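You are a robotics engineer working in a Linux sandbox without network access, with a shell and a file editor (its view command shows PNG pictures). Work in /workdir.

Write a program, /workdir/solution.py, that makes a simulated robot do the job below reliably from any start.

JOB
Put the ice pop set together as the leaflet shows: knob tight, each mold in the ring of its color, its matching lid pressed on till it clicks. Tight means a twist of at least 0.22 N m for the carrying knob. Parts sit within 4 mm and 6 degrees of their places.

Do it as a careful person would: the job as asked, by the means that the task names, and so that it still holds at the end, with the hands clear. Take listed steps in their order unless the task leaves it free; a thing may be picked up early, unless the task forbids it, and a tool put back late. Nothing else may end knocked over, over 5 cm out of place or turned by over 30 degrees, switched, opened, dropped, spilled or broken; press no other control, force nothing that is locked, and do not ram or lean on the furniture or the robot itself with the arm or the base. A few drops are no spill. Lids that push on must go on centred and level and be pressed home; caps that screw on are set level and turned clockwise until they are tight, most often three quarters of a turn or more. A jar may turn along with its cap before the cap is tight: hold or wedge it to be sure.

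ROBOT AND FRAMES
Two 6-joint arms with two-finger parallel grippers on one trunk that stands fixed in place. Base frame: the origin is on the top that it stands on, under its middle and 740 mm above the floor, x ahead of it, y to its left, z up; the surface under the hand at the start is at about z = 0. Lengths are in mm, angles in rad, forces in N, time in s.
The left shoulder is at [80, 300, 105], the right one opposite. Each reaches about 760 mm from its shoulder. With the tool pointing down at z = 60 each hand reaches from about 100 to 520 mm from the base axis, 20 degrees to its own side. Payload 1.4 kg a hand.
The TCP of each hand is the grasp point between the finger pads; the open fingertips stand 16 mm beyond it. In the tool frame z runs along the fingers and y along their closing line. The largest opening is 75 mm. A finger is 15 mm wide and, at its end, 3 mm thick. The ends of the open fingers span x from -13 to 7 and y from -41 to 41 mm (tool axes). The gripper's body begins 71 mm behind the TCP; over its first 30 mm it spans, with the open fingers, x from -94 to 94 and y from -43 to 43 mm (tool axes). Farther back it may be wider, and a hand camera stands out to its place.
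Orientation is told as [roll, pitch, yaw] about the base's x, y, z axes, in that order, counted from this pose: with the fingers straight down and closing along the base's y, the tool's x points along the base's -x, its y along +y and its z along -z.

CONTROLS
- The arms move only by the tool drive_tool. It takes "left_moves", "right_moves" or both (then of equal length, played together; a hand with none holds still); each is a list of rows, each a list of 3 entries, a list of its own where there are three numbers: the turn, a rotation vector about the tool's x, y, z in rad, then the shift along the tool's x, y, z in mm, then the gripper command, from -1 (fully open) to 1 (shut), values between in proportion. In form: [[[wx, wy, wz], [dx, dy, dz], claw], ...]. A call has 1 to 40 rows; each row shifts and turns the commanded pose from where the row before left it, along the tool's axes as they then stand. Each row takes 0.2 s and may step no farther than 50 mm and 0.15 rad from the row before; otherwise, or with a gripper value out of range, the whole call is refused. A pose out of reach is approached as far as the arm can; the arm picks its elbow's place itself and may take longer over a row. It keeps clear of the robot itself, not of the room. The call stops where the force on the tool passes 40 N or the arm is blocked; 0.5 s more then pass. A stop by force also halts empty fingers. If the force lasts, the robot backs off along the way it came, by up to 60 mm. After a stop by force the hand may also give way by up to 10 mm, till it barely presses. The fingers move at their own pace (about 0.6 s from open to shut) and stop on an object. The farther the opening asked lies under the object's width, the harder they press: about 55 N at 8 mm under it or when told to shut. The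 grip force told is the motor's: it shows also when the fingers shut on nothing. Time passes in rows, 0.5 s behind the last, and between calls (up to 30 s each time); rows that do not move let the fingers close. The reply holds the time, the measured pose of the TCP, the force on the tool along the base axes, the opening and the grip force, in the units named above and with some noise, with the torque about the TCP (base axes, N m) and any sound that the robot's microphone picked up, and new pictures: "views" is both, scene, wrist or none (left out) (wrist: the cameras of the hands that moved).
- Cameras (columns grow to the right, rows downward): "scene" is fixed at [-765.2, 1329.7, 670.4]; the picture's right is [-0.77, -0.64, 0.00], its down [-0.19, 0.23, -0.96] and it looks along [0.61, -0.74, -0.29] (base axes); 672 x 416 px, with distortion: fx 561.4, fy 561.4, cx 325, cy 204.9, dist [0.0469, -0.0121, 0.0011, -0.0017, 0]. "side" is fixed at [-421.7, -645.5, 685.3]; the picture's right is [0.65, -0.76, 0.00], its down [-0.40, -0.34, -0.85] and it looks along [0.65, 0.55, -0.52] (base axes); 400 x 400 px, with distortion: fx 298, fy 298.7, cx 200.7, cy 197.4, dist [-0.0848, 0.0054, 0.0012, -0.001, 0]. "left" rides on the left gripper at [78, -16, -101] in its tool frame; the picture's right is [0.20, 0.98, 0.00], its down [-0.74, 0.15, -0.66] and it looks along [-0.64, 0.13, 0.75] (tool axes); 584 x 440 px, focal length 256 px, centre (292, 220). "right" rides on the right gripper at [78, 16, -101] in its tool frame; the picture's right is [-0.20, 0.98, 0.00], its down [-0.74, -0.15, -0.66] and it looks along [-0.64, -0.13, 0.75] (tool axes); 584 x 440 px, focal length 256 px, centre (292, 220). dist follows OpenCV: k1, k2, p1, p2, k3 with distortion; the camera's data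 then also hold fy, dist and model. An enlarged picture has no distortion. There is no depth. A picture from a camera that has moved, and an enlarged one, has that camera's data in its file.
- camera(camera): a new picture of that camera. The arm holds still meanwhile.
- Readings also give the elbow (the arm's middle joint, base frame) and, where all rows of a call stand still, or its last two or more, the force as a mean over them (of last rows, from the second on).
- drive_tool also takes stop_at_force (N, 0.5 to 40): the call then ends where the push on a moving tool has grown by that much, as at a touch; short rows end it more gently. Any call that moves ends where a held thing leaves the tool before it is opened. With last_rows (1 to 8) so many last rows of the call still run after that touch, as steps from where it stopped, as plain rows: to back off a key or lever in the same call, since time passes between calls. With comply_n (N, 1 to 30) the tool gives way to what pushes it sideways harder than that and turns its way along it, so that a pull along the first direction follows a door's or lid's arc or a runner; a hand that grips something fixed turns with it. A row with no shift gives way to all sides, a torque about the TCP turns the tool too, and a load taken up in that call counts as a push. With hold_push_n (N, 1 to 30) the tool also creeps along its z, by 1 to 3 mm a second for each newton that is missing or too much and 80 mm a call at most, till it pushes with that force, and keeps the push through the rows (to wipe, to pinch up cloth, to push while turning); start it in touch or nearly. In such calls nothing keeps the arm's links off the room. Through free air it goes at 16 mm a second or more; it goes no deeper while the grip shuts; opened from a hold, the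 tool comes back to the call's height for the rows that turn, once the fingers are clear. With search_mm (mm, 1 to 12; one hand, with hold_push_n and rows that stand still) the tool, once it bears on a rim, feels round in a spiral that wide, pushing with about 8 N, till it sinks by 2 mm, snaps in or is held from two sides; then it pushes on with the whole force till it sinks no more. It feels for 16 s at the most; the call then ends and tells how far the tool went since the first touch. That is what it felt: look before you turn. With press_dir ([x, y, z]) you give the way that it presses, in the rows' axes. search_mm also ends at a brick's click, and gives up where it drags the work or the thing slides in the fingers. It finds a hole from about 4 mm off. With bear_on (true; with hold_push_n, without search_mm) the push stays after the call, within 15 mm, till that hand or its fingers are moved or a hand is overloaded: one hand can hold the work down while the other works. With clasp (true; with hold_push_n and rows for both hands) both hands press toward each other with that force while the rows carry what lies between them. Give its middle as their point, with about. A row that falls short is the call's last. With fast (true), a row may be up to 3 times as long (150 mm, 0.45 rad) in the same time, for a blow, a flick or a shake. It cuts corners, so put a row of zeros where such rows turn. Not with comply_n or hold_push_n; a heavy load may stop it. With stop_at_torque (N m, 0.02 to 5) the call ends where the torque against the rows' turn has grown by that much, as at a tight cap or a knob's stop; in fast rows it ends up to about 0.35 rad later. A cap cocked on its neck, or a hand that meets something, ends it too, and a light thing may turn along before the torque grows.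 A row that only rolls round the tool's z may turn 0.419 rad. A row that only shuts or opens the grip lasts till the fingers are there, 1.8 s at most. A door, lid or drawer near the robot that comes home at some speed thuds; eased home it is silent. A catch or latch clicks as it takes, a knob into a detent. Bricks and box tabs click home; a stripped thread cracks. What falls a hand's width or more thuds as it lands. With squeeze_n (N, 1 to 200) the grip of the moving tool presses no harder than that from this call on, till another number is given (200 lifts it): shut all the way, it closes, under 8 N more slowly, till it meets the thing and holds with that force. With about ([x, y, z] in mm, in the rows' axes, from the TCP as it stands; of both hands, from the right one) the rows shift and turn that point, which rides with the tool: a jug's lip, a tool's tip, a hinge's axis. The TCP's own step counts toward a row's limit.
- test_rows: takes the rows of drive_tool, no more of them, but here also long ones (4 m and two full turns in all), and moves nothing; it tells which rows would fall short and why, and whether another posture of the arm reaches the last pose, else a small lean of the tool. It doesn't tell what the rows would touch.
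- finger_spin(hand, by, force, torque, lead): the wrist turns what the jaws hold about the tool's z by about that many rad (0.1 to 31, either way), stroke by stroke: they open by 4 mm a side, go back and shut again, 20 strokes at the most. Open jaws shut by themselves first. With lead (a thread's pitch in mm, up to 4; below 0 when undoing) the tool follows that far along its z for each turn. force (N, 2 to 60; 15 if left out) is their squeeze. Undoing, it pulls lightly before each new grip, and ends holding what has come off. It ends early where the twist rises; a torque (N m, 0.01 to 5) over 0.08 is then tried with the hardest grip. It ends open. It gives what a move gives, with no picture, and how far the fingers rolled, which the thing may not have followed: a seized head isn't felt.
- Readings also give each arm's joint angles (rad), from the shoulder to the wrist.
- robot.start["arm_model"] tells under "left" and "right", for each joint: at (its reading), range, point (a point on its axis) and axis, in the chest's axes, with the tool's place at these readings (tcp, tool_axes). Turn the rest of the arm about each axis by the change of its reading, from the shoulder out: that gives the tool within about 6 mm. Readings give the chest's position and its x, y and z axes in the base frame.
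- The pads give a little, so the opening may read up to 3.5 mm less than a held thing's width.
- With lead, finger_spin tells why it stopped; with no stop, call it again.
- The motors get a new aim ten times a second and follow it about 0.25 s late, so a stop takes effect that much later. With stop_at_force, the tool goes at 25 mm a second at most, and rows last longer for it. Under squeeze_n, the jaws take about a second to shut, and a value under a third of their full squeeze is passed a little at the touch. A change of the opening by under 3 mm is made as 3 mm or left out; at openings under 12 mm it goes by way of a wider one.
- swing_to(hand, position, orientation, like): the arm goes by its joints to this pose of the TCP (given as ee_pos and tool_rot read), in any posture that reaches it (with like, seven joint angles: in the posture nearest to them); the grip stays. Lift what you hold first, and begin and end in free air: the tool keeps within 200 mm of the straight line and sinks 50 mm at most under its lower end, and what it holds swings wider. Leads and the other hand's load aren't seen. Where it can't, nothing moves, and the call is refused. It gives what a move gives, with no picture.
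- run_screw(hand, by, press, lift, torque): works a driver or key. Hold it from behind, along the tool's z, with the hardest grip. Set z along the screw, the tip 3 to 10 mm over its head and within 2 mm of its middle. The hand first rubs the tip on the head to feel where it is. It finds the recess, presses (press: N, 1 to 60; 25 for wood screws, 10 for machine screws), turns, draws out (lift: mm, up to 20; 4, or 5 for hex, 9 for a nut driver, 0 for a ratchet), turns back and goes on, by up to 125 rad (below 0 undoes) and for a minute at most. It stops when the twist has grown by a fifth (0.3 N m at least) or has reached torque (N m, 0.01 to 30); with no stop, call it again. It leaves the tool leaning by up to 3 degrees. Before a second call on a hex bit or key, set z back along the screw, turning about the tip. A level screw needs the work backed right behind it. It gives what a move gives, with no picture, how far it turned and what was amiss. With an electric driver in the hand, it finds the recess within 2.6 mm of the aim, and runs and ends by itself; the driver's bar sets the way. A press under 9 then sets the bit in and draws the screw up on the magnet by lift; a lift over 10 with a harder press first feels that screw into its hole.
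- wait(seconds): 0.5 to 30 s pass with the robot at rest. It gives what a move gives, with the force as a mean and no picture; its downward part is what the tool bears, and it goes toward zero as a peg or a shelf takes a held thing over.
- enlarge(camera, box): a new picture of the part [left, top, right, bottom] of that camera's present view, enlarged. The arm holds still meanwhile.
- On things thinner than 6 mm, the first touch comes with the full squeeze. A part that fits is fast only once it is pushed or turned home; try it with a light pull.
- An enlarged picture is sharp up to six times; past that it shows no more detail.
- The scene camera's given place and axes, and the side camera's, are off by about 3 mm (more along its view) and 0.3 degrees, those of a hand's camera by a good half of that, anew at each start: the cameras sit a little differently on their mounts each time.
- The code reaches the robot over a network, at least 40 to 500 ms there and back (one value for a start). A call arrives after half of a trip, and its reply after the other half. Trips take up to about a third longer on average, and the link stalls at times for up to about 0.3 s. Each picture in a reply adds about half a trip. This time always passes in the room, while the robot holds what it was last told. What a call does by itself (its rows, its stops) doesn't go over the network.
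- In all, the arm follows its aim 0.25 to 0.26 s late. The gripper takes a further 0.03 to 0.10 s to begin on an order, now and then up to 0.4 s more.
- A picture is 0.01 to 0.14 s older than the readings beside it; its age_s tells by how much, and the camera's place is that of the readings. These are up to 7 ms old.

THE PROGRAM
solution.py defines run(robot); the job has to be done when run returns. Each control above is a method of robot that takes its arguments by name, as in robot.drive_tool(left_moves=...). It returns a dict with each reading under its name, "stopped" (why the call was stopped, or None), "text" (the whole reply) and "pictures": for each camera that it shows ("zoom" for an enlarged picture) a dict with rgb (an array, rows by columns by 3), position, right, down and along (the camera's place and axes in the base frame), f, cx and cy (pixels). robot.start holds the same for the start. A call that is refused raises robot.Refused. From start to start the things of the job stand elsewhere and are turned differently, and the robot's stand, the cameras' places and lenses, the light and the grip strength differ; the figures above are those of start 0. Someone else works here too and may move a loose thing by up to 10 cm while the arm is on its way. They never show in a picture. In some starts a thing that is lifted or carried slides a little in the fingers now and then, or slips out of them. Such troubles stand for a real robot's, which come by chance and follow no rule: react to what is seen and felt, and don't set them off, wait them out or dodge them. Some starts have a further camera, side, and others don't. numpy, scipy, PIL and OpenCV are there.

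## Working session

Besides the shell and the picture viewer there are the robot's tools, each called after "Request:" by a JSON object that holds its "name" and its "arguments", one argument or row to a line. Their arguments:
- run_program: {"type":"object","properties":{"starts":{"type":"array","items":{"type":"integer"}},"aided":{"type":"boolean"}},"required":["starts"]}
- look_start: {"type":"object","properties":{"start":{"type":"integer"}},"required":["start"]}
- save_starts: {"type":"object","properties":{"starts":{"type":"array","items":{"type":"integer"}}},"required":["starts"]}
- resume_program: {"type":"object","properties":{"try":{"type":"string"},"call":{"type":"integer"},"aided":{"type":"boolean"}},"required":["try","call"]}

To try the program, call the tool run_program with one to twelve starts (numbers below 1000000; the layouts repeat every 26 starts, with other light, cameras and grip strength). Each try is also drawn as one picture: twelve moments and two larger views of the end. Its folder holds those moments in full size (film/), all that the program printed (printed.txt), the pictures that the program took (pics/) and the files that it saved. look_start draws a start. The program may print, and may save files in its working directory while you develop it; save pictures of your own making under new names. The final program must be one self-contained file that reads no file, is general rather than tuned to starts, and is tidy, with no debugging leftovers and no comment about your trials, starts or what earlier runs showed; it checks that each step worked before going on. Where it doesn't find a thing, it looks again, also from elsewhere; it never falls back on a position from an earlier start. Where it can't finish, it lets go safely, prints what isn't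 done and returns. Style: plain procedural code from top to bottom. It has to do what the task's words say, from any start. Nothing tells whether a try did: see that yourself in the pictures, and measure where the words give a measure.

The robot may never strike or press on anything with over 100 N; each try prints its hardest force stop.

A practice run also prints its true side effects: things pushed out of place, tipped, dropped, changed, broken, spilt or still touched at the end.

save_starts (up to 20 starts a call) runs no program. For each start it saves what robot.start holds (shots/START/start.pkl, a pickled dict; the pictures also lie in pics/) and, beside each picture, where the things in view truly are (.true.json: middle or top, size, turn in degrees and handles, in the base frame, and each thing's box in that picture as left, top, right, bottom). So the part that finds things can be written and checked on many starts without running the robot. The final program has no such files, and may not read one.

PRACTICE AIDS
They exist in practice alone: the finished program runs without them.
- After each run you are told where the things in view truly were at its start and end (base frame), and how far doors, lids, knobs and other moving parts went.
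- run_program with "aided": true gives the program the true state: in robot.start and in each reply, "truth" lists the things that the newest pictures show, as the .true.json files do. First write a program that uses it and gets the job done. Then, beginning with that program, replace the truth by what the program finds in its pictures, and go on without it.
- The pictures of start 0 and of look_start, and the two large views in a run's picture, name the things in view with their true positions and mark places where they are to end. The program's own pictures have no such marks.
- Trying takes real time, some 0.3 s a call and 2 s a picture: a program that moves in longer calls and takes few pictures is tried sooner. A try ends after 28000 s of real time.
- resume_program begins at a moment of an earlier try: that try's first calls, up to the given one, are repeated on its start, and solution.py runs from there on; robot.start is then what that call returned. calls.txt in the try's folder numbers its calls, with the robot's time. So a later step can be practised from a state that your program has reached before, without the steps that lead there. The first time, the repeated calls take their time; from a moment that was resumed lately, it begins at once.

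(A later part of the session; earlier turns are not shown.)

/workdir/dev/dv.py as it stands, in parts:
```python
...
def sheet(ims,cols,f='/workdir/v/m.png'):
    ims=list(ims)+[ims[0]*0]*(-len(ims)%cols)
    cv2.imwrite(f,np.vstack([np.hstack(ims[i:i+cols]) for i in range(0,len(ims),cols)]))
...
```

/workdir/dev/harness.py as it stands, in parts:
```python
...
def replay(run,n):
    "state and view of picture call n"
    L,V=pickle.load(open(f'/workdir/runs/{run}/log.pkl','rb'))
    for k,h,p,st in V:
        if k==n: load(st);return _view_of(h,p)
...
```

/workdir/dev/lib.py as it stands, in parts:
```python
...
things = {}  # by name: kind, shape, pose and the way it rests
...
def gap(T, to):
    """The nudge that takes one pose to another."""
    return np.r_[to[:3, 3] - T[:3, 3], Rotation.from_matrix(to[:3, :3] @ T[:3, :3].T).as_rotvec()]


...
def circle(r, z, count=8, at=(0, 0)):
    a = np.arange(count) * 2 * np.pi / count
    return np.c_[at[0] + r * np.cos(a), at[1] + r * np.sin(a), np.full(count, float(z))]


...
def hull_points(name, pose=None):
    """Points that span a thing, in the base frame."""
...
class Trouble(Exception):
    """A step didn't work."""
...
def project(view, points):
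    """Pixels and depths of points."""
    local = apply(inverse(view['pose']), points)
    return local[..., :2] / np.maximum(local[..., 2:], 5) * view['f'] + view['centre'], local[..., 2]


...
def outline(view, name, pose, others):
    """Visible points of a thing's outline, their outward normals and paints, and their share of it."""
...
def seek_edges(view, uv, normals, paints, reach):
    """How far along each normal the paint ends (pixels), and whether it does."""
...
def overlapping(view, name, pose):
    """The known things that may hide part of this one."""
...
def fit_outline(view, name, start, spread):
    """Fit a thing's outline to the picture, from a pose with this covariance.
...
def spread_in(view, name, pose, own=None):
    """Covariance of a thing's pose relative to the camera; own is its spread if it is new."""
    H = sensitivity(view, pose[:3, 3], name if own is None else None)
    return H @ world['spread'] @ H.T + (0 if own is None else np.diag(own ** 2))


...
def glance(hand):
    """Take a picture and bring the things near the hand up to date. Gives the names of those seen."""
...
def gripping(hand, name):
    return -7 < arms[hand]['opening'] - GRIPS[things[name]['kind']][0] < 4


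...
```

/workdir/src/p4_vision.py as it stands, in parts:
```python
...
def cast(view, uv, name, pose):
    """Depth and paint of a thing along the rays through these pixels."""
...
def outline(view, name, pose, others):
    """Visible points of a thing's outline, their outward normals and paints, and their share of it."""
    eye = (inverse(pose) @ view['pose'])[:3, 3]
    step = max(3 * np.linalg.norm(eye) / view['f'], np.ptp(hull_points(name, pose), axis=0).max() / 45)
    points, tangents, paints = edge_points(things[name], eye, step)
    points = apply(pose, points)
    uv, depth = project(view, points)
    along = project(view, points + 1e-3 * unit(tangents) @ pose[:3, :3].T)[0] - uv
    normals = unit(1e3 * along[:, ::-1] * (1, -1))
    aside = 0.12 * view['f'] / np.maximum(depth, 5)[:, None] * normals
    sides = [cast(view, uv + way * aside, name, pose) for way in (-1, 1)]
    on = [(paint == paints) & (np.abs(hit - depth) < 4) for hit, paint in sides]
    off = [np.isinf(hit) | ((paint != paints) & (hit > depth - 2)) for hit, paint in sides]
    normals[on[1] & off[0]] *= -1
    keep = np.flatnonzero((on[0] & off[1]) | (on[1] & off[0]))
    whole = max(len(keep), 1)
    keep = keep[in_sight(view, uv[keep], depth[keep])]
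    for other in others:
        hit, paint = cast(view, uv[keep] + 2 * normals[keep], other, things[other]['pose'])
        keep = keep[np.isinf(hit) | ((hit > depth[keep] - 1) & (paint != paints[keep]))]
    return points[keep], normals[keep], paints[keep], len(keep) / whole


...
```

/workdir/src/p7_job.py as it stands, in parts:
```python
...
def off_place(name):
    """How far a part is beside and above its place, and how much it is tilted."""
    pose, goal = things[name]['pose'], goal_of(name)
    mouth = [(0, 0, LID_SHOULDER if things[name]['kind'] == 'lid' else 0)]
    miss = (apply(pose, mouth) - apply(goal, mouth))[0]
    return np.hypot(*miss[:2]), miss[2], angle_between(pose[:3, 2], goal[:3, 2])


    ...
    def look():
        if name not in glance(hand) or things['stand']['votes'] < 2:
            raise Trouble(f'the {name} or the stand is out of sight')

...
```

```bash
cd /workdir && cat src/p6_handling.py src/p7_job.py
```

```text
# ---------------------------------------------------------------- looking round

# Postures (yaw, lean, pitch, roll) of the left arm for looking; the right arm's are their mirror images.
FIRST_LOOKS = [(0, -0.25, 0.13, 1.3), (0, 0.05, 0.38, 0.6), (0, -0.25, 0.13, 0), (-0.45, 0.05, 0.38, 0),
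               (-0.75, -0.25, 0.13, 0), (-1.35, -0.25, 0.13, 0)]


def look_posture(hand, yaw, lean, pitch, roll):
    side = 1 if hand == 'left' else -1
    return posture(side * yaw, lean, pitch, side * roll)


def travel(hand, goal, opening=WIDE):
    """Go through the air to a posture, with the other arm out of the way; an empty hand opens as told."""
    arm, other = arms[hand], HANDS[1 - HANDS.index(hand)]
    if np.abs(arms[other]['q'] - arms[other]['stays']).max() > 0.1 and goal is not PARKED:
        travel(other, PARKED, 0)
    if arm['adrift']:
        resync(hand)
    widest = arm['opening'] if arm['holds'] else max(opening, arm['opening'])
    way = find_way(hand, goal, widest)
    if not arm['holds'] and opening > arm['opening']:
        arm['claw'] = 1 - 2 * opening / WIDE
    follow(hand, path_through(hand, way))
    if not arm['holds'] and opening < widest - 3:
        set_grip(hand, opening)


def study(view, names):
    """Check the named things in a view and look for those not known yet."""
    forget_remainder(view['hand'], view['q'])
    view['pose'] = camera_pose(view['hand'], view['q'])
    for name in [name for name in names if things[name]['pose'] is not None]:
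        there = confirm(view, name)
        things[name]['votes'] += {True: 1, False: -1, None: 0}[there]
        if things[name]['votes'] <= 0:
            things[name]['pose'] = None
    for name in [name for name in names if things[name]['pose'] is None]:
        things[name]['votes'] = int(discover(view, name))


def find_table(views):
    """Walls may stand at the table's edges: long lines, beyond all things, where the tint changes."""
    lines = np.arange(-100, 1000, 5.0), np.arange(-1100, 1100, 5.0)
    points, tints = np.column_stack(grid(*lines, [0])), []
    for view in views:
        uv, depth = project(view, points)
        tint = np.log((view['image'][..., 0] + 8) / (view['image'][..., 2] + 8))
        tint = cv2.remap(cv2.blur(tint, (3, 3)), uv.reshape(len(lines[0]), -1, 2).astype(np.float32), None, 1)
        tints.append(np.where(in_sight(view, uv, depth).reshape(tint.shape), tint, np.nan))
    spanned = np.vstack([hull_points(name)[:, :2] for name in known()] + [world['bounds'] * 0.9])
    for axis, way in ((0, 1), (1, 1), (1, -1)):
        across = np.moveaxis(tints, axis + 1, 0)
        rise = np.clip(across[4:] - across[:-4], -0.15, 0.15)
        strength = np.abs(np.nansum(rise, (1, 2))) / (np.isfinite(rise).sum((1, 2)) + 100)
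        out, last = way * lines[axis][2:-2], (way * spanned[:, axis]).max()
        strength[(out < last) | (out > last + 450)] = 0
        edges = out[strength > max(0.7 * strength.max(), 0.02)]
        world['bounds'][int(way > 0), axis] = way * (edges.min() + 5 if len(edges) else last + 55)


def survey():
    """Raise the arms and look the table over; both arms keep within their own width of its middle."""
    for hand, arm in arms.items():
        slide(hand, shift(0, 0, 20) @ true_tool(hand))
        follow(hand, path_through(hand, [posture(arm['q'][0], 0.05, 0.5), PARKED]))
        resync(hand)
    views = []
    for hand, arm in arms.items():
        arm['claw'] = 1.0
        for look in FIRST_LOOKS:
            follow(hand, path_through(hand, [look_posture(hand, *look)]))
            views.append(photograph(hand))
        follow(hand, path_through(hand, [PARKED]))
    for view in views:
        study(view, ['stand', 'holder'])
    for view in views:
        study(view, list(things))
    doubtful = [name for name, thing in things.items() if thing['votes'] < 3]
    for view in views:
        study(view, doubtful)
    find_table(views)
    for name, thing in things.items():
        if thing['votes'] < 2:
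            look_for(name, views)


def coverage(view, spots):
    """How well a view shows each of these spots, from 0 to 1."""
    rays = view['pose'][:3, 3] - spots
    seen = np.all([in_sight(view, *project(view, spots + aside)) for aside in circle(30, 0, 4)], 0)
    steep, near = 2.5 * unit(rays)[:, 2] - 0.9, 2.5 - np.linalg.norm(rays, axis=1) / 250
    return seen * np.clip(steep, 0, 1) * np.clip(near, 0, 1)


def viewpoints():
    """What either camera would see from each of many clear postures."""
    yaws, reaches, rolls = grid(np.arange(-2.1, 2.2, 0.35), range(3), (-1.3, -0.6, 0, 0.6, 1.3))
    leans = ((-0.45, 0.05), (-0.15, 0.2), (0.2, 0.5))
    postures = np.array([posture(yaw, *leans[k], roll) for yaw, k, roll in zip(yaws, reaches, rolls)])
    views = []
    for hand in HANDS:
        room, height = clearance(hand, postures, 0)
        lens = world['robot'].start['pictures'][hand]
        views += [view_from(hand, q, 0, lens) for q in postures[(room > 18) & (height > CRUISE)]]
    return views


def look_for(name, earlier=()):
    """Look from one side after another, first where the thing was last, till two pictures show it."""
    thing, (low, high) = things[name], world['bounds']
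    spots = np.column_stack(grid(np.arange(low[0], high[0] - 90, 25), np.arange(low[1] + 30, high[1] - 20, 25), [30]))
    looks = viewpoints()
    shows = np.array([coverage(view, spots) for view in looks])
    unseen, last = np.ones(len(spots)), thing['pose']
    for view in earlier:
        unseen *= 1 - 0.9 * coverage(view, spots)
    for _ in range(18):
        last = last if thing['pose'] is None else thing['pose']
        weight = unseen.copy()
        if last is not None:
            away = np.linalg.norm((spots - last[:3, 3])[:, :2], axis=1)
            weight = np.exp(-away / 30) if thing['votes'] else unseen * (1 + 100 * (away < 130))
        best = (shows @ weight).argmax()
        unseen *= 1 - 0.9 * shows[best]
        shows[best] = 0
        travel(looks[best]['hand'], looks[best]['q'], 0)
        study(photograph(looks[best]['hand']), [name])
        if thing['votes'] >= 2:
            return
    if not thing['votes']:
        raise Trouble(f'the {name} is nowhere to be seen')


def look_for_strays():
    for name, thing in things.items():
        if thing['votes'] < 2 and not thing['placed']:
            look_for(name)


def measure_held(hand, view, doubt=0.15):
    """See how a part lies in the fingers: as before, or else slid or swung. True if it is seen there."""
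    name, tool = arms[hand]['holds'], true_tool(hand)
    thing, axes, best = things[name], tool[:3, :3], None
    slips = [(0, 0), (-9, 0), (9, 0), (0, 0.25), (0, -0.25), (-18, 0), (0, 0.5), (0, -0.5)]
    for size, (slid, swung) in [(doubt, (0, 0))] + [(1, slip) for slip in slips]:
        start = tool @ shift(PAD) @ turn('y', swung) @ shift(-PAD) @ thing['held'] @ shift(0, 0, slid)
        play = np.c_[np.r_[axes, np.zeros((3, 3))], twists(axes.T, tool[:3, 3], start[:3, 3])]
        play = play * (4, 2, 4, 0.04, 0.12, 0.04) * size
        fit = fit_outline(view, name, start, play @ play.T)
        if convincing(fit, 0.62, 0.15) and (best is None or fit['good'] > best['good'] + 0.08):
            best = fit
        if best and best['good'] > 0.82:
            break
    if best:
        thing['held'] = inverse(tool) @ best['pose']
        carry_along(hand)
    return best is not None


def glance(hand):
    """Take a picture and bring the things near the hand up to date. Gives the names of those seen."""
    view, held = photograph(hand), arms[hand]['holds']
    seen = [held] if held and measure_held(hand, view) else []
    assembly = on_stand()
    loosen(assembly, 1.5, 0.02)
    there = {name: confirm(view, name, shown=0.15) for name in assembly}
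    if False in there.values() and True not in there.values():
        things['stand']['votes'] = 0
    for name in known(held, 'leaflet', *assembly):
        middle = hull_points(name).mean(0)
        if np.linalg.norm(middle - view['pose'][:3, 3]) < 350:
            there[name] = confirm(view, name)
            if there[name] is False:
                things[name]['votes'] = int(discover(view, name, middle[:2] - 130, middle[:2] + 130))
    carry_along(hand)
    return seen + [name for name in there if there[name]]


# ---------------------------------------------------------------- taking and leaving parts

def tool_for(name, place, lift=0.0):
    """The tool's pose that has the held part this high over a place."""
    return shift(0, 0, lift) @ place @ inverse(things[name]['held'])


def gripping(hand, name):
    return -7 < arms[hand]['opening'] - GRIPS[things[name]['kind']][0] < 4


def take_hold(hand, name, grip, lift=HOVER):
    """Look at a part from over it, go straight down and shut the fingers on it."""
    thing, arm = things[name], arms[hand]
    width, _, _, squeeze = GRIPS[thing['kind']]
    travel(hand, joints_for(hand, shift(0, 0, lift) @ thing['pose'] @ grip))
    loosen([name], 2, 0.04)
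    if name not in glance(hand):
        thing['votes'] = min(thing['votes'], 1)
        raise Trouble(f'the {name} isn\'t where it was')
    if station_costs(hand, name, thing['pose'][None], grip[None], lift, spare=0.01, room=1)[0, 0] >= NEVER:
        raise Trouble(f'there is no room to take the {name} in this way')
    target = thing['pose'] @ grip
    arm['claw'] = 1 - 2 * (width + PLAY) / WIDE
    slide(hand, shift(0, 0, lift - 5) @ target, 15)
    slide(hand, shift(0, 0, 3) @ target, 50)
    settle(hand, target, 1.5, 3)
    set_grip(hand, 0, squeeze_n=squeeze)
    if not gripping(hand, name):
        set_grip(hand, width + PLAY)
        thing['votes'] = 1
        raise Trouble(f'the fingers missed the {name}')


def pick_up(hand, name, grip):
    thing, arm = things[name], arms[hand]
    take_hold(hand, name, grip)
    held = inverse(true_tool(hand)) @ thing['pose']
    held[1, 3] -= apply(held, [grip[2, 3] * UP])[0, 1]  # the fingers centre it
    assume(name, thing['pose'], np.zeros(6))
    arm['holds'], thing['held'] = name, held
    slide(hand, shift(0, 0, HOVER) @ true_tool(hand), 70)
    if not (gripping(hand, name) and measure_held(hand, photograph(hand, hull_points(name)), 1)):
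        raise Trouble(f'the {name} isn\'t seen in the fingers')


def easiest(hand, name, places, lift=HOVER):
    """Of several places, the number of that which the held part gets to most easily."""
    costs = station_costs(hand, name, places, inverse(things[name]['held'])[None], lift, spare=0.02, room=1)
    if costs.min(initial=NEVER) >= NEVER:
        raise Trouble(f'the {name} lies so in the fingers that it can\'t be put there')
    return costs.argmin()


def let_go(hand, lift=HOVER):
    """Open the fingers a little and go straight up."""
    arm = arms[hand]
    name, arm['holds'] = arm['holds'], None
    assume(name, things[name]['pose'], np.array([2.5, 2.5, 2.5, 0.04, 0.04, 0.04]))
    follow(hand, [arm['q']])
    set_grip(hand, GRIPS[things[name]['kind']][0] + PLAY)
    slide(hand, shift(0, 0, lift) @ true_tool(hand), 70)


def set_down(hand, name, places):
    """Leave the held part on the table, at one of these places."""
    places = (places[:, None] @ SIDES).reshape(-1, 4, 4)
    place = places[easiest(hand, name, places)]
    travel(hand, joints_for(hand, tool_for(name, place, HOVER)))
    glance(hand)
    easiest(hand, name, place[None])
    if room_round(hull_points(name, place), 0, known(name)).min() < 3:
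        raise Trouble(f'the spot for the {name} is no longer free')
    slide(hand, tool_for(name, place, 8), 50)
    slide(hand, tool_for(name, place, -2), 15)
    let_go(hand)
# ---------------------------------------------------------------- fitting parts

# For each kind, heights over its place: to look from, to aim from, to steer for, and to count as on.
STAGES = {'carrier': (50, 20, -8, 3.5), 'knob': (40, 21, 1, 11), 'mold': (HOVER, 14, -6, 3.5),
          'lid': (HOVER, 13, 1, 8)}
TIGHT = 0.42  # N m, as read: well over what is asked, with room for the joints' friction
PITCH = 1.25


def off_place(name):
    """How far a part is beside and above its place, and how much it is tilted."""
    pose, goal = things[name]['pose'], goal_of(name)
    mouth = [(0, 0, LID_SHOULDER if things[name]['kind'] == 'lid' else 0)]
    miss = (apply(pose, mouth) - apply(goal, mouth))[0]
    return np.hypot(*miss[:2]), miss[2], angle_between(pose[:3, 2], goal[:3, 2])


def is_on(name):
    """Whether a part sits on its place, if not yet fast."""
    beside, above, tilt = off_place(name)
    return beside < 6 and above < STAGES[things[name]['kind']][3] and tilt < 0.09


def bearing_down(hand, q, point, force):
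    """How far the joints' commands must lie beyond a posture to press straight down at a point."""
    frames = true_frames(hand, q)
    levers = np.cross(joint_axes(frames), point - frames[..., :6, :3, 3])[..., 2]
    return -1e-3 * force * levers / STIFFNESS


def lower_onto_place(hand, name):
    """Bring the held part over its place and lower it in stages, aiming anew at each."""
    kind = things[name]['kind']
    high, low, end, _ = STAGES[kind]
    turns = SIDES[::4] if kind == 'carrier' else SIDES
    turned = turns[easiest(hand, name, goal_of(name) @ turns, high)]

    def aim(lift):
        return tool_for(name, goal_of(name) @ turned, lift)

    def look():
        if name not in glance(hand) or things['stand']['votes'] < 2:
            raise Trouble(f'the {name} or the stand is out of sight')

    def centre(lift, within):
        mouth = apply(things[name]['held'], [(0, 0, 50 if kind == 'lid' else 0)])[0]
        settle(hand, aim(lift), within, 5, mouth)

    travel(hand, joints_for(hand, aim(high)))
    look()
    centre(high, 2.0)
    for _ in range(3):
        slide(hand, aim(low), 40)
        look()
        centre(low, 0.9)
        slide(hand, aim(end), 15)
        look()
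        if is_on(name):
            return
    raise Trouble(f'the {name} doesn\'t go onto its place')


def press_lid(hand, name):
    """Press harder and harder on the lid in the fingers. True once it clicks."""
    q = joints_for(hand, shift(0, 0, -1 - off_place(name)[1]) @ true_tool(hand))
    for force in (8, 14, 20, 26, 32):
        reply = command(hand, [q + bearing_down(hand, q, goal_of(name)[:3, 3], force)] * 2)
        if 'click' in reply['text']:
            return True
    return False


def knob_strokes():
    """The hand, and its grips along the longest clockwise stroke that it can make on the knob."""
    knob, best = things['knob']['pose'], (0, None, None)
    leans = [grip for grip in grips_of('knob')[0] if 0.2 < grip[0, 2] < 0.55 and grip[2, 2] < 0]
    for hand in HANDS:
        facing = azimuth(knob[:3, 3] - foot(hand)[:3, 3]) - azimuth(knob[:3, 0])
        for grip in leans:
            grips = turn('z', facing + np.arange(15, -16, -1) * 0.1) @ grip
            fine = station_costs(hand, 'knob', knob[None], grips, 10, spare=0.1)[0] < NEVER
            fine[:] = [fine[min(k, 15):max(k, 15) + 1].all() for k in range(31)]
            worth = fine.sum() - 10 * grip[0, 2]
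            if fine.sum() > 8 and worth > best[0]:
                best = worth, hand, grips[fine]
    if best[1] is None:
        raise Trouble('no hand can turn the knob')
    return best[1:]


def tighten_knob():
    """Screw the knob down stroke by stroke, bearing on it so that the stand doesn't turn along."""
    hand, grips = knob_strokes()
    arm, knob, width = arms[hand], things['knob'], GRIPS['knob'][0]
    take_hold(hand, 'knob', grips[len(grips) // 2], 32)
    grip, stroke, snug = grips[0], np.arange(len(grips)) * -0.1, False

    def postures(angles):
        level = aligned(knob['pose'], UP)
        level[:2, 3] = goal_of('knob')[:2, 3]
        return joints_for(hand, level @ turn('z', angles) @ grip)

    def pressed(q, force):
        return with_lead(hand, q) + bearing_down(hand, q, knob['pose'][:3, 3], force)

    at = stroke[len(grips) // 2]
    for _ in range(int(60 / -stroke[-1]) + 4):
        if not arm['adrift']:
            follow(hand, [arm['q']])
        set_grip(hand, width + 14)
        if arm['adrift']:
            resync(hand)
        follow(hand, postures(np.linspace(at, 0, int(-at / 0.18) + 2)))
        assume('knob', knob['pose'], np.array([1.5, 1.5, 1.5, 0.02, 0.02, 0.001]))
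        if 'knob' in glance(hand) and not is_on('knob'):
            raise Trouble('the knob has come off its stud')
        settle(hand, true_tool(hand, postures(0.0)), 1.2, 2)
        set_grip(hand, 0, squeeze_n=36)
        if snug:
            angles = np.arange(0, -0.7, -0.035)
            for at, step in zip(angles, pressed(postures(angles), 20)):
                if not command(hand, [step])['stopped'] and arm['twist'] > TIGHT:
                    break
            if arm['twist'] > TIGHT:
                break
            snug = False
        else:
            steps, q = pressed(postures(stroke), 14), postures(stroke)
            command(hand, steps[:2])
            snug = bool(command(hand, steps[2:], stop_at_torque=0.15)['stopped']) or arm['twist'] > 0.22
            at = stroke[np.abs(q - arm['q']).max(1).argmin()]
    tight = arm['twist'] > TIGHT
    follow(hand, [arm['q']])
    set_grip(hand, width + PLAY)
    slide(hand, shift(0, 0, 32) @ true_tool(hand))
    if not tight or off_place('knob')[1] > 2.5:
        raise Trouble('the knob doesn\'t get tight')
```

```bash
cd /workdir && cat solution.py dev/harness.py dev/dv.py dev/rp.py dev/pics.py dev/build.py; ls runs; ls shots
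```

```text
import sys; sys.path.insert(0,'/workdir/dev')
from harness import *
def run(robot):
  try:
    restore(robot,'019_start12/ck_red_mold.pkl')
    for name in [c+' mold' for c in COLORS[1:]]+[c+' lid' for c in COLORS]:
        while True:
            look_for_strays()
            h,G,via,c=plan_route(name);print(name,h,'lean %.0f'%np.degrees(np.arctan2(np.hypot(*G[:2,2]),-G[2,2])),via is not None and via[:3,2:].T.ravel(),round(c,2))
            pick_up(h,name,G);print('  ',arms[h]['opening'],gap(np.eye(4),things[name]['held']@G))
            if via is None: break
            set_down(h,name,via[None])
        lower_onto_place(h,name);print('  ',np.array(off_place(name)))
        if 'lid' in name:
            checkpoint('on_'+name.replace(' ','_'));n=len(LOG);print('   click',press_lid(h,name),[l[3][h+'_wrist_force'] for l in LOG[n:]],np.array(off_place(name)));glance(h);print('  ',np.array(off_place(name)))
        let_go(h);things[name]['placed']=True;print('  ',glance(h),np.array(off_place(name)))
        checkpoint(name.replace(' ','_'))
  finally: dump()
"""development only: logs, checkpoints"""
import sys,pickle,time,os;sys.path.insert(0,'/workdir/dev')
import lib
from dv import *
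LOG=[];VIEWS=[]
class Spy:
    def __init__(s,robot,n=0): s.r=robot;s.start=robot.start;s.Refused=robot.Refused;s.n=n;s.clock=0;s.last=None
    def __getattr__(s,k):
        f=getattr(s.r,k)
        def call(**a):
            s.n+=1;r=f(**a);s.clock=r.get('clock',s.clock)
            if 'clock' in r: s.last=r
            LOG.append((s.n,k,a,{x:v for x,v in r.items() if x!='pictures'},{h:dict(command=arms[h]['command'],lead=arms[h]['lead'].copy()) for h in arms}))
            ex=[l for l in r.get('text','').split('\n') if l and not re.match(r'(left|right)[_ ]|clock|chest|picture',l)]
            if r.get('stopped') or (ex and k not in('camera','enlarge')): print('   #',s.n,k,r.get('stopped'),ex)
            return r
        return call
def state(): return pickle.dumps(({k:v for k,v in world.items() if k!='robot'},arms,things))
def checkpoint(tag):
    r=world['robot'];st={k:v for k,v in r.start.items()}
    pickle.dump((r.n,state(),st),open(f'ck_{tag}.pkl','wb'));print('== checkpoint',tag,'call',r.n,'clock',r.clock)
def load(st):
    w,a,t=pickle.loads(st);world.update(w);arms.clear();arms.update(a);things.clear();things.update(t)
    for th in things.values(): th['faces']=faces_of(th['kind'],th['paint'])
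def restore(robot,f):
    n,st,start=pickle.load(open('/workdir/runs/'+f,'rb'));load(st);spy=Spy(robot,n);spy.start=start;world['robot']=spy;return spy
_view_of=lib.view_of
def view_of_(hand,p):
    v=_view_of(hand,p);VIEWS.append((getattr(world['robot'],'n',0),hand,p,state()));return v
lib.view_of=view_of_
def dump(): pickle.dump((LOG,VIEWS),open('log.pkl','wb'))
def replay(run,n):
    "state and view of picture call n"
    L,V=pickle.load(open(f'/workdir/runs/{run}/log.pkl','rb'))
    for k,h,p,st in V:
        if k==n: load(st);return _view_of(h,p)
def rel(name,goal): d=gap(goal,things[name]['pose']);return f'{d[:3]} tilt {np.degrees(angle_between(goal[:3,2],things[name]["pose"][:3,2])):.1f}'
class R: Refused=Exception;start=None
def survey_views(run):
    L,V=pickle.load(open(f'/workdir/runs/{run}/log.pkl','rb'));restore(R(),f'{run}/ck_survey.pkl');vs=[];keep=state()
    for k,h,p,st in V[:12]:
        arms[h]['opening']=0;vs.append(_view_of(h,p))
    load(keep);return vs
def truth_of(s):
    sys.path.insert(0,'/workdir');d=os.getcwd();os.chdir('/workdir')
    from showtruth import truth
    T=truth(s%26);os.chdir(d);return T
import sys,pickle,time,re;sys.path.insert(0,'/workdir/dev')
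import lib
from lib import *
np.set_printoptions(precision=2,suppress=True,linewidth=200)
class Fake:
    def __init__(s,start): s.start=start
def true_name(n): return {'stand':'ice pop stand','holder':'lid holder','leaflet':'ice pop leaflet','carrier':'mold carrier','knob':'carrying knob'}.get(n) or n.replace(' ',' ice pop ')
MID={'stand':44.5,'holder':29,'leaflet':161,'carrier':9,'knob':30,'mold':47.5,'lid':48}
def centre(n,pose=None): return apply(things[n]['pose'] if pose is None else pose,[[0,0,MID[things[n]['kind']]]])[0]
def overlay(view,names=None,poses={},sc=1.5,rot=True):
    im=cv2.resize(np.clip(255*(view['image'][...,::-1]/255)**.7,0,255).astype(np.uint8),None,fx=sc,fy=sc,interpolation=cv2.INTER_CUBIC)
    cs,_=cv2.findContours(cv2.resize((~view['free']).astype(np.uint8),im.shape[1::-1]),cv2.RETR_LIST,cv2.CHAIN_APPROX_SIMPLE);cv2.drawContours(im,cs,-1,(0,0,255),1)
    for n in (known() if names is None else names):
        T=poses.get(n,things[n]['pose']);X=outline(view,n,T,overlapping(view,n,T))[0]
        for p in project(view,X)[0]: cv2.circle(im,tuple(np.round(((p+.5)*sc-.5)*16).astype(int)),12,(255,255,0),-1,cv2.LINE_AA,4)
    return im[::-1,::-1].copy() if rot else im
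def sheet(ims,cols,f='/workdir/v/m.png'):
    ims=list(ims)+[ims[0]*0]*(-len(ims)%cols)
    cv2.imwrite(f,np.vstack([np.hstack(ims[i:i+cols]) for i in range(0,len(ims),cols)]))
def compare(s):
    sys.path.insert(0,'/workdir');import os;d=os.getcwd();os.chdir('/workdir')
    from showtruth import truth
    T=truth(s);os.chdir(d)
    for n in things:
        t=T.get(true_name(n))
        if things[n]['pose'] is None: print('  MISSING',n,t and t['centre']);continue
        P=things[n]['pose'];print(f'  {n:12s}',centre(n),'err',t and centre(n)-t['centre'],'tilt %.1f'%np.degrees(np.arccos(P[2,2])),t and t['tilt'],'sd',np.sqrt(np.diag(world['spread'])[things[n]['slot']])[:2])
"replay glances: rp.py run call..."
from harness import *
import harness
run=sys.argv[1];L,V=pickle.load(open(f'/workdir/runs/{run}/log.pkl','rb'));calls=[v[0] for v in V];print(calls);ims=[]
for n in map(int,sys.argv[2:]):
    n=calls[n] if n<0 else n
    v=replay(run,n);h=v['hand'];lib.photograph=lambda *a:v;_f=lib.fit_outline;out=[]
    def spy(view,name,start,spread):
        f=_f(view,name,start,spread)
        if f['count']: out.append(f"{name}: g{f['good']:.2f} s{f['shown']:.2f} n{f['count']} o{f['odd']:.0f} d{gap(start,f['pose'])[:3].round(1)}")
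        return f
    lib.fit_outline=spy;seen=glance(h);lib.fit_outline=_f
    print(n,h,arms[h]['holds'],out)
    S=things['stand']['pose'];print('   stand',S[:3,3],np.degrees(azimuth(S[:3,0])).round(1),'tilt',np.degrees(angle_between(S[:3,2],UP)).round(2),{k:(gap(goal_of(k),things[k]['pose'])[:3].round(1).tolist(),round(float(np.degrees(off_place(k)[2])),1)) for k in on_stand()[1:]+[arms[h]['holds']] if k})
    im=overlay(v,[k for k in known() if np.linalg.norm(things[k]['pose'][:3,3]-v['pose'][:3,3])<400],sc=584/v['image'].shape[1]*1.3);im=cv2.resize(im,(759,572));cv2.putText(im,str(n),(3,14),0,.5,(0,255,255));ims.append(im)
sheet(ims,min(2,len(ims)))
import sys,cv2,glob,numpy as np
run=sys.argv[1];fs=sorted(glob.glob(f'/workdir/runs/{run}/pics/*.png'))
ims=[]
for k in sys.argv[2:]:
    f=fs[int(k)];im=cv2.imread(f)
    if 'scene' not in f and 'side' not in f: im=im[::-1,::-1]
    im=cv2.resize(im,(584,440));im=(255*(im/255)**.8).astype(np.uint8);cv2.putText(im,f.split('/')[-1],(3,14),0,.5,(0,255,255));ims.append(im)
c=min(3,len(ims));ims+=[ims[0]*0]*(-len(ims)%c)
cv2.imwrite('/workdir/v/m.png',np.vstack([np.hstack(ims[i:i+c]) for i in range(0,len(ims),c)]))
import glob
src=''.join(open(f).read() for f in sorted(glob.glob('/workdir/src/p*.py')))
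open('/workdir/dev/lib.py','w').write(src.rstrip()+'\n')
003_start2
004_start0
005_start0
006_start12
007_start12
008_start12
008_start13
009_start12
010_start12
011_start7
011_start8
012_start12
013_start0
013_start1
013_start10
013_start11
013_start2
013_start22
013_start23
013_start3
013_start4
013_start5
013_start6
013_start9
014_start12
015_start12
016_start12
017_start12
018_start12
019_start12
020_start12
0
1
10
11
12
13
14
15
16
17
18
19
2
20
21
22
23
24
25
3
4
5
6
7
8
9
```

```bash
cd /workdir && cat runs/020_start12/printed.txt | tail -40; tail -30 runs/020_start12/calls.txt; python dev/rp.py 020_start12 -4 -3 -2 -1; cat showtruth.py
```

```text
orange mold right lean 53 [   0.    0.    1.  382. -290.    0.] 1.92
   39.0 [-0.66  0.08 -0.08 -0.02 -0.01  0.01]
orange mold right lean 23 False 0.42
   38.7 [ 0.42  0.04  5.58 -0.   -0.01  0.  ]
   [ 0.92 -0.76  0.  ]
   ['carrier', 'knob', 'red mold', 'purple lid'] [ 0.48 -0.76  0.  ]
== checkpoint orange_mold call 323 clock 579.3
yellow mold left lean 30 False 1.35
   36.7 [-0.24 -0.06 -1.3  -0.01 -0.02  0.01]
Traceback (most recent call last):
  File "solution.py", line 13, in run
    lower_onto_place(h,name);print('  ',np.array(off_place(name)))
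    ~~~~~~~~~~~~~~~~^^^^^^^^
  File "/workdir/dev/lib.py", line 1501, in lower_onto_place
    look()
    ~~~~^^
  File "/workdir/dev/lib.py", line 1490, in look
    raise Trouble(f'the {name} or the stand is out of sight')
lib.Trouble: the yellow mold or the stand is out of sight
309 561.5 s drive_tool
310 563.3 s drive_tool
311 563.4 s enlarge
312 567.5 s drive_tool
313 567.6 s camera
314 569.1 s drive_tool
315 571.3 s drive_tool
316 571.4 s camera
317 573.1 s drive_tool
318 575.3 s drive_tool
319 575.4 s camera
320 576.5 s drive_tool
321 577.5 s drive_tool
322 579.3 s drive_tool
323 579.4 s camera
324 582.8 s drive_tool
325 587.1 s drive_tool
326 590.1 s drive_tool
327 590.2 s camera
328 591.8 s drive_tool
329 593.8 s drive_tool
330 595.0 s drive_tool
331 597.5 s drive_tool
332 599.3 s drive_tool
333 599.4 s enlarge
334 603.8 s drive_tool
335 604.0 s camera
336 605.2 s drive_tool
337 607.4 s drive_tool
338 607.5 s camera
[291, 297, 299, 306, 311, 313, 316, 319, 323, 327, 333, 335, 338]
327 left None ['yellow mold: g0.97 s0.88 n93 o4 d[-1.2 -2.6  0.9]']
   stand [346.28 -69.68   0.12] 91.5 tilt 0.03 {'carrier': ([-0.1, -0.2, 0.0], 0.1), 'knob': ([0.3, -0.3, -0.7], 0.5), 'red mold': ([-1.5, -0.3, 0.8], 0.2), 'orange mold': ([0.5, 0.1, -0.7], 0.2)}
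333 left yellow mold ['yellow mold: g1.00 s0.66 n93 o9 d[ 1.1  0.7 -1.5]']
   stand [346.28 -69.68   0.12] 91.5 tilt 0.03 {'carrier': ([-0.1, -0.2, 0.0], 0.1), 'knob': ([0.3, -0.3, -0.7], 0.5), 'red mold': ([-1.5, -0.3, 0.8], 0.2), 'orange mold': ([0.5, 0.1, -0.7], 0.2), 'yellow mold': ([84.9, 302.6, 51.2], 1.2)}
335 left yellow mold ['yellow mold: g0.95 s0.52 n69 o1 d[0.  0.2 0.4]', 'carrier: g0.93 s0.18 n57 o1 d[-1.1 -1.8  0.3]', 'knob: g0.97 s0.53 n46 o0 d[-0.2 -0.1  0. ]', 'orange mold: g0.73 s0.57 n48 o2 d[-0.5 -2.5  2.6]']
   stand [345.33 -70.98   0.1 ] 91.4 tilt 0.02 {'carrier': ([-0.1, -0.2, -0.0], 0.1), 'knob': ([0.3, -0.3, -0.7], 0.5), 'red mold': ([-1.5, -0.3, 0.8], 0.2), 'orange mold': ([-0.0, -2.2, 1.8], 1.4), 'yellow mold': ([-0.6, 2.9, 65.3], 0.4)}
338 left yellow mold ['yellow mold: g0.43 s0.25 n15 o0 d[-0.  -0.1  0.2]', 'yellow mold: g0.44 s0.26 n16 o0 d[-1.9  1.5  0.6]', 'yellow mold: g0.06 s0.26 n2 o0 d[-0.   0.2  0.2]', 'yellow mold: g0.44 s0.24 n15 o2 d[ 10.3 -10.3  -1.4]', 'yellow mold: g0.29 s0.25 n10 o1 d[-4.   5.3 -2.2]', 'yellow mold: g0.42 s0.25 n14 o1 d[-2.6 -1.5  0.7]', 'yellow mold: g0.24 s0.20 n5 o1 d[-2.9  3.6 -3.9]', 'carrier: g0.91 s0.27 n85 o1 d[0.5 0.5 0.4]', 'knob: g1.01 s0.74 n95 o1 d[0.1 0.1 0.3]', 'red mold: g1.00 s0.15 n21 o2 d[ 0.2 -0.5  0. ]', 'orange mold: g0.79 s0.56 n62 o2 d[ 0.3  0.1 -1.2]']
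   stand [345.77 -70.44   0.1 ] 91.7 tilt 0.03 {'carrier': ([-0.1, -0.2, -0.0], 0.1), 'knob': ([0.3, -0.3, -0.7], 0.6), 'red mold': ([-1.5, -0.3, 0.8], 0.2), 'orange mold': ([0.4, -2.1, 0.7], 1.1), 'yellow mold': ([-0.8, -3.5, 15.5], 0.3)}
import json,glob,sys
def truth(s):
    T={}
    for f in glob.glob(f'shots/{s}/pics/*.true.json'):
        for t in json.load(open(f))['things']:
            T[t['name']]=t
    return T
if __name__=='__main__':
  for s in range(26):
    T=truth(s)
    print('--',s,len(T))
    for n,t in sorted(T.items()):
        print('  ',n,t['centre'],t['size'],t['yaw'],t['tilt'],{k:v for k,v in t.items() if k not in('name','centre','size','yaw','tilt','box','foot_top_z')})
```

View /workdir/v/m.png

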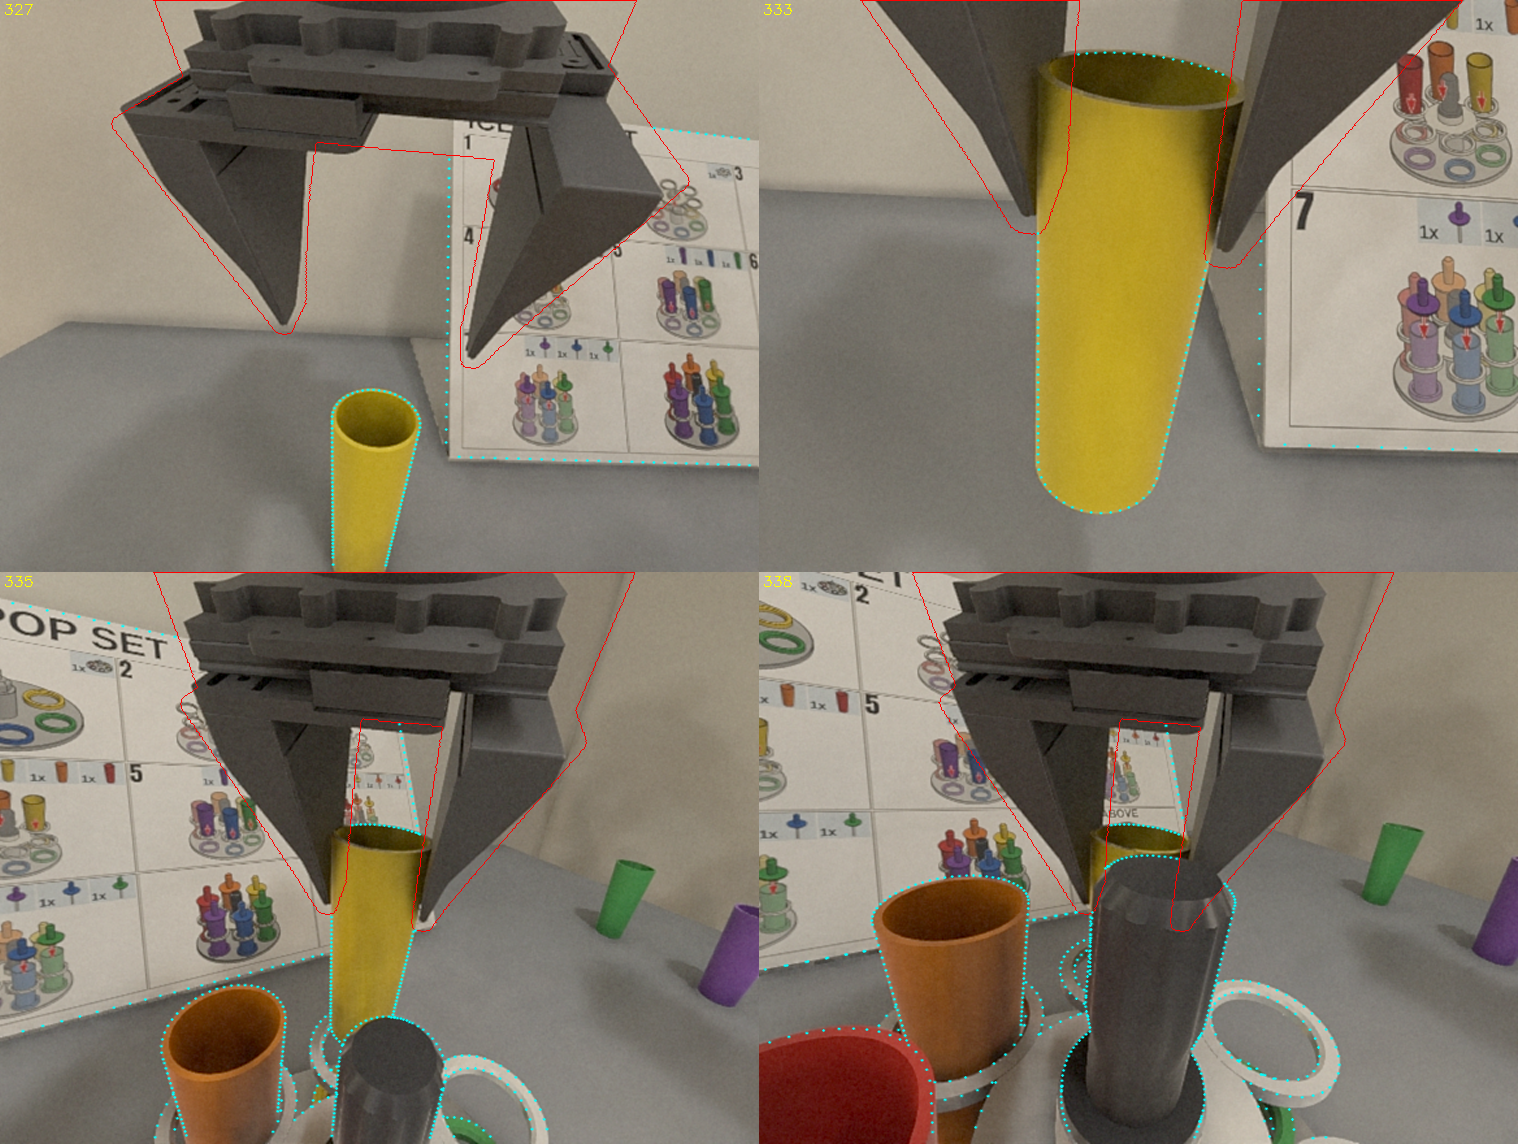

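```bash
cd /workdir && python - <<'E'
import re
p='src/p4_vision.py';s=open(p).read()
s=s.replace("""    for other in others:
        hit, paint = cast(view, uv[keep] + 2 * normals[keep], other, things[other]['pose'])
        keep = keep[np.isinf(hit) | ((hit > depth[keep] - 1) & (paint != paints[keep]))]
""","""    for other in others:
        hit, paint = cast(view, uv[keep] + 2.5 * normals[keep], other, things[other]['pose'])
        keep = keep[np.isinf(hit) | ((hit > depth[keep] - 1) & (paint != paints[keep]))]
        keep = keep[cast(view, uv[keep] - 2.5 * normals[keep], other, things[other]['pose'])[0] > depth[keep] - 1]
""")
open(p,'w').write(s)
p='src/p7_job.py';s=open(p).read()
s=s.replace("""    def look():
        if name not in glance(hand) or things['stand']['votes'] < 2:
            raise Trouble(f'the {name} or the stand is out of sight')
""","""    def look():
        seen = glance(hand)
        if not gripping(hand, name) or things['stand']['votes'] < 2:
            raise Trouble(f'the {name} or the stand is out of sight')
        print('      look',name in seen,np.array(off_place(name)))
""")
open(p,'w').write(s)
s=open('solution.py').read()
s=s.replace("019_start12/ck_red_mold.pkl","020_start12/ck_orange_mold.pkl").replace("COLORS[1:]","COLORS[2:]")
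open('solution.py','w').write(s)
E
python dev/build.py; python dev/rp.py 020_start12 323 335 338
```

```text
[291, 297, 299, 306, 311, 313, 316, 319, 323, 327, 333, 335, 338]
323 right None ['carrier: g0.96 s0.27 n86 o0 d[-0.1 -0.3  0.1]', 'knob: g1.04 s0.75 n59 o0 d[ 0.1 -0.  -0.2]', 'red mold: g0.86 s0.34 n24 o1 d[ 0.2 -0.2  0.3]', 'orange mold: g0.73 s0.64 n48 o2 d[ 0.2 -2.9  0.7]', 'purple lid: g0.73 s1.00 n75 o4 d[-1.2  1.  -0.2]']
   stand [346.24 -69.45   0.13] 91.5 tilt 0.02 {'carrier': ([-0.1, -0.2, 0.0], 0.1), 'knob': ([0.3, -0.3, -0.7], 0.5), 'red mold': ([-1.5, -0.3, 0.8], 0.3), 'orange mold': ([1.1, -3.0, 0.0], 1.7)}
335 left yellow mold ['yellow mold: g0.95 s0.52 n69 o1 d[0.  0.2 0.4]', 'carrier: g0.95 s0.17 n55 o1 d[-1.1 -1.8  0.3]', 'knob: g0.97 s0.53 n46 o0 d[-0.2 -0.1  0. ]', 'orange mold: g0.72 s0.56 n47 o2 d[-0.9 -2.5  2.6]']
   stand [345.36 -70.97   0.1 ] 91.4 tilt 0.03 {'carrier': ([-0.1, -0.2, -0.0], 0.1), 'knob': ([0.3, -0.3, -0.7], 0.5), 'red mold': ([-1.5, -0.3, 0.8], 0.2), 'orange mold': ([-0.4, -2.3, 1.8], 1.2), 'yellow mold': ([-0.6, 2.9, 65.3], 0.5)}
338 left yellow mold ['yellow mold: g0.68 s0.16 n15 o0 d[-0.  -0.1  0.2]', 'yellow mold: g0.67 s0.17 n16 o0 d[-1.9  1.5  0.6]', 'yellow mold: g0.08 s0.18 n2 o0 d[-0.   0.2  0.2]', 'yellow mold: g0.47 s0.22 n15 o2 d[ 10.3 -10.3  -1.4]', 'yellow mold: g0.48 s0.16 n10 o1 d[-4.   5.3 -2.2]', 'yellow mold: g0.44 s0.24 n14 o1 d[-2.6 -1.5  0.7]', 'carrier: g0.94 s0.26 n83 o1 d[0.5 0.5 0.4]', 'knob: g1.02 s0.73 n95 o1 d[0.1 0.1 0.3]', 'red mold: g1.00 s0.15 n21 o2 d[ 0.1 -0.4  0. ]', 'orange mold: g0.81 s0.55 n62 o2 d[ 0.2  0.2 -1.2]']
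   stand [345.78 -70.45   0.1 ] 91.7 tilt 0.02 {'carrier': ([-0.1, -0.2, -0.0], 0.1), 'knob': ([0.3, -0.2, -0.7], 0.6), 'red mold': ([-1.5, -0.3, 0.8], 0.2), 'orange mold': ([0.3, -2.1, 0.7], 1.1), 'yellow mold': ([-0.8, -3.5, 15.5], 0.3)}
```

```bash
cd /workdir && cat > dev/ze.py <<'E'
"zoom on the edge fit of a thing: ze.py run call name [call name...]"
from harness import *
run=sys.argv[1];ims=[]
for n,name in zip(sys.argv[2::2],sys.argv[3::2]):
    v=replay(run,int(n));name=name.replace('_',' ');T=things[name]['pose']
    f=fit_outline(v,name,T,spread_in(v,name,T));print(name,{k:f[k] for k in('good','shown','count','odd')},gap(T,f['pose']))
    uvh=project(v,hull_points(name))[0];c=(uvh.min(0)+uvh.max(0))/2;half=np.ptp(uvh,axis=0).max()/2+15;sc=380/half
    M=np.array([[-sc,0,380+sc*c[0]],[0,-sc,380+sc*c[1]]]);im=cv2.warpAffine(np.clip(255*(v['image'][...,::-1]/255)**.7,0,255).astype(np.uint8),M,(760,760),flags=cv2.INTER_CUBIC)
    to=lambda p:tuple(np.round(M@np.r_[p,1]).astype(int))
    for P,col in((T,(255,255,255)),(f['pose'],(255,255,0))):
        X,N,pa,_=outline(v,name,P,overlapping(v,name,T));uv=project(v,X)[0]
        for p in uv: cv2.circle(im,to(p),1,col,-1)
    m,fo=seek_edges(v,uv,N,pa,5)
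    for p,nn,mm,ff in zip(uv,N,m,fo): cv2.circle(im,to(p+nn*mm*ff),3,(0,255,0) if ff else (0,0,255),1)
    ims.append(im)
sheet(ims,min(2,len(ims)))
E
python dev/ze.py 020_start12 323 orange_mold 338 orange_mold
```

```text
orange mold {'good': np.float64(0.6615384615384615), 'shown': 0.625, 'count': np.int64(43), 'odd': np.float64(1.2286969197043554)} [ 0.23 -2.35  1.06 -0.02 -0.01 -0.  ]
orange mold {'good': np.float64(0.7721518987341772), 'shown': 0.5642857142857143, 'count': np.int64(61), 'odd': np.float64(1.3802177423658843)} [ 0.23  0.82 -0.63  0.    0.   -0.  ]
```

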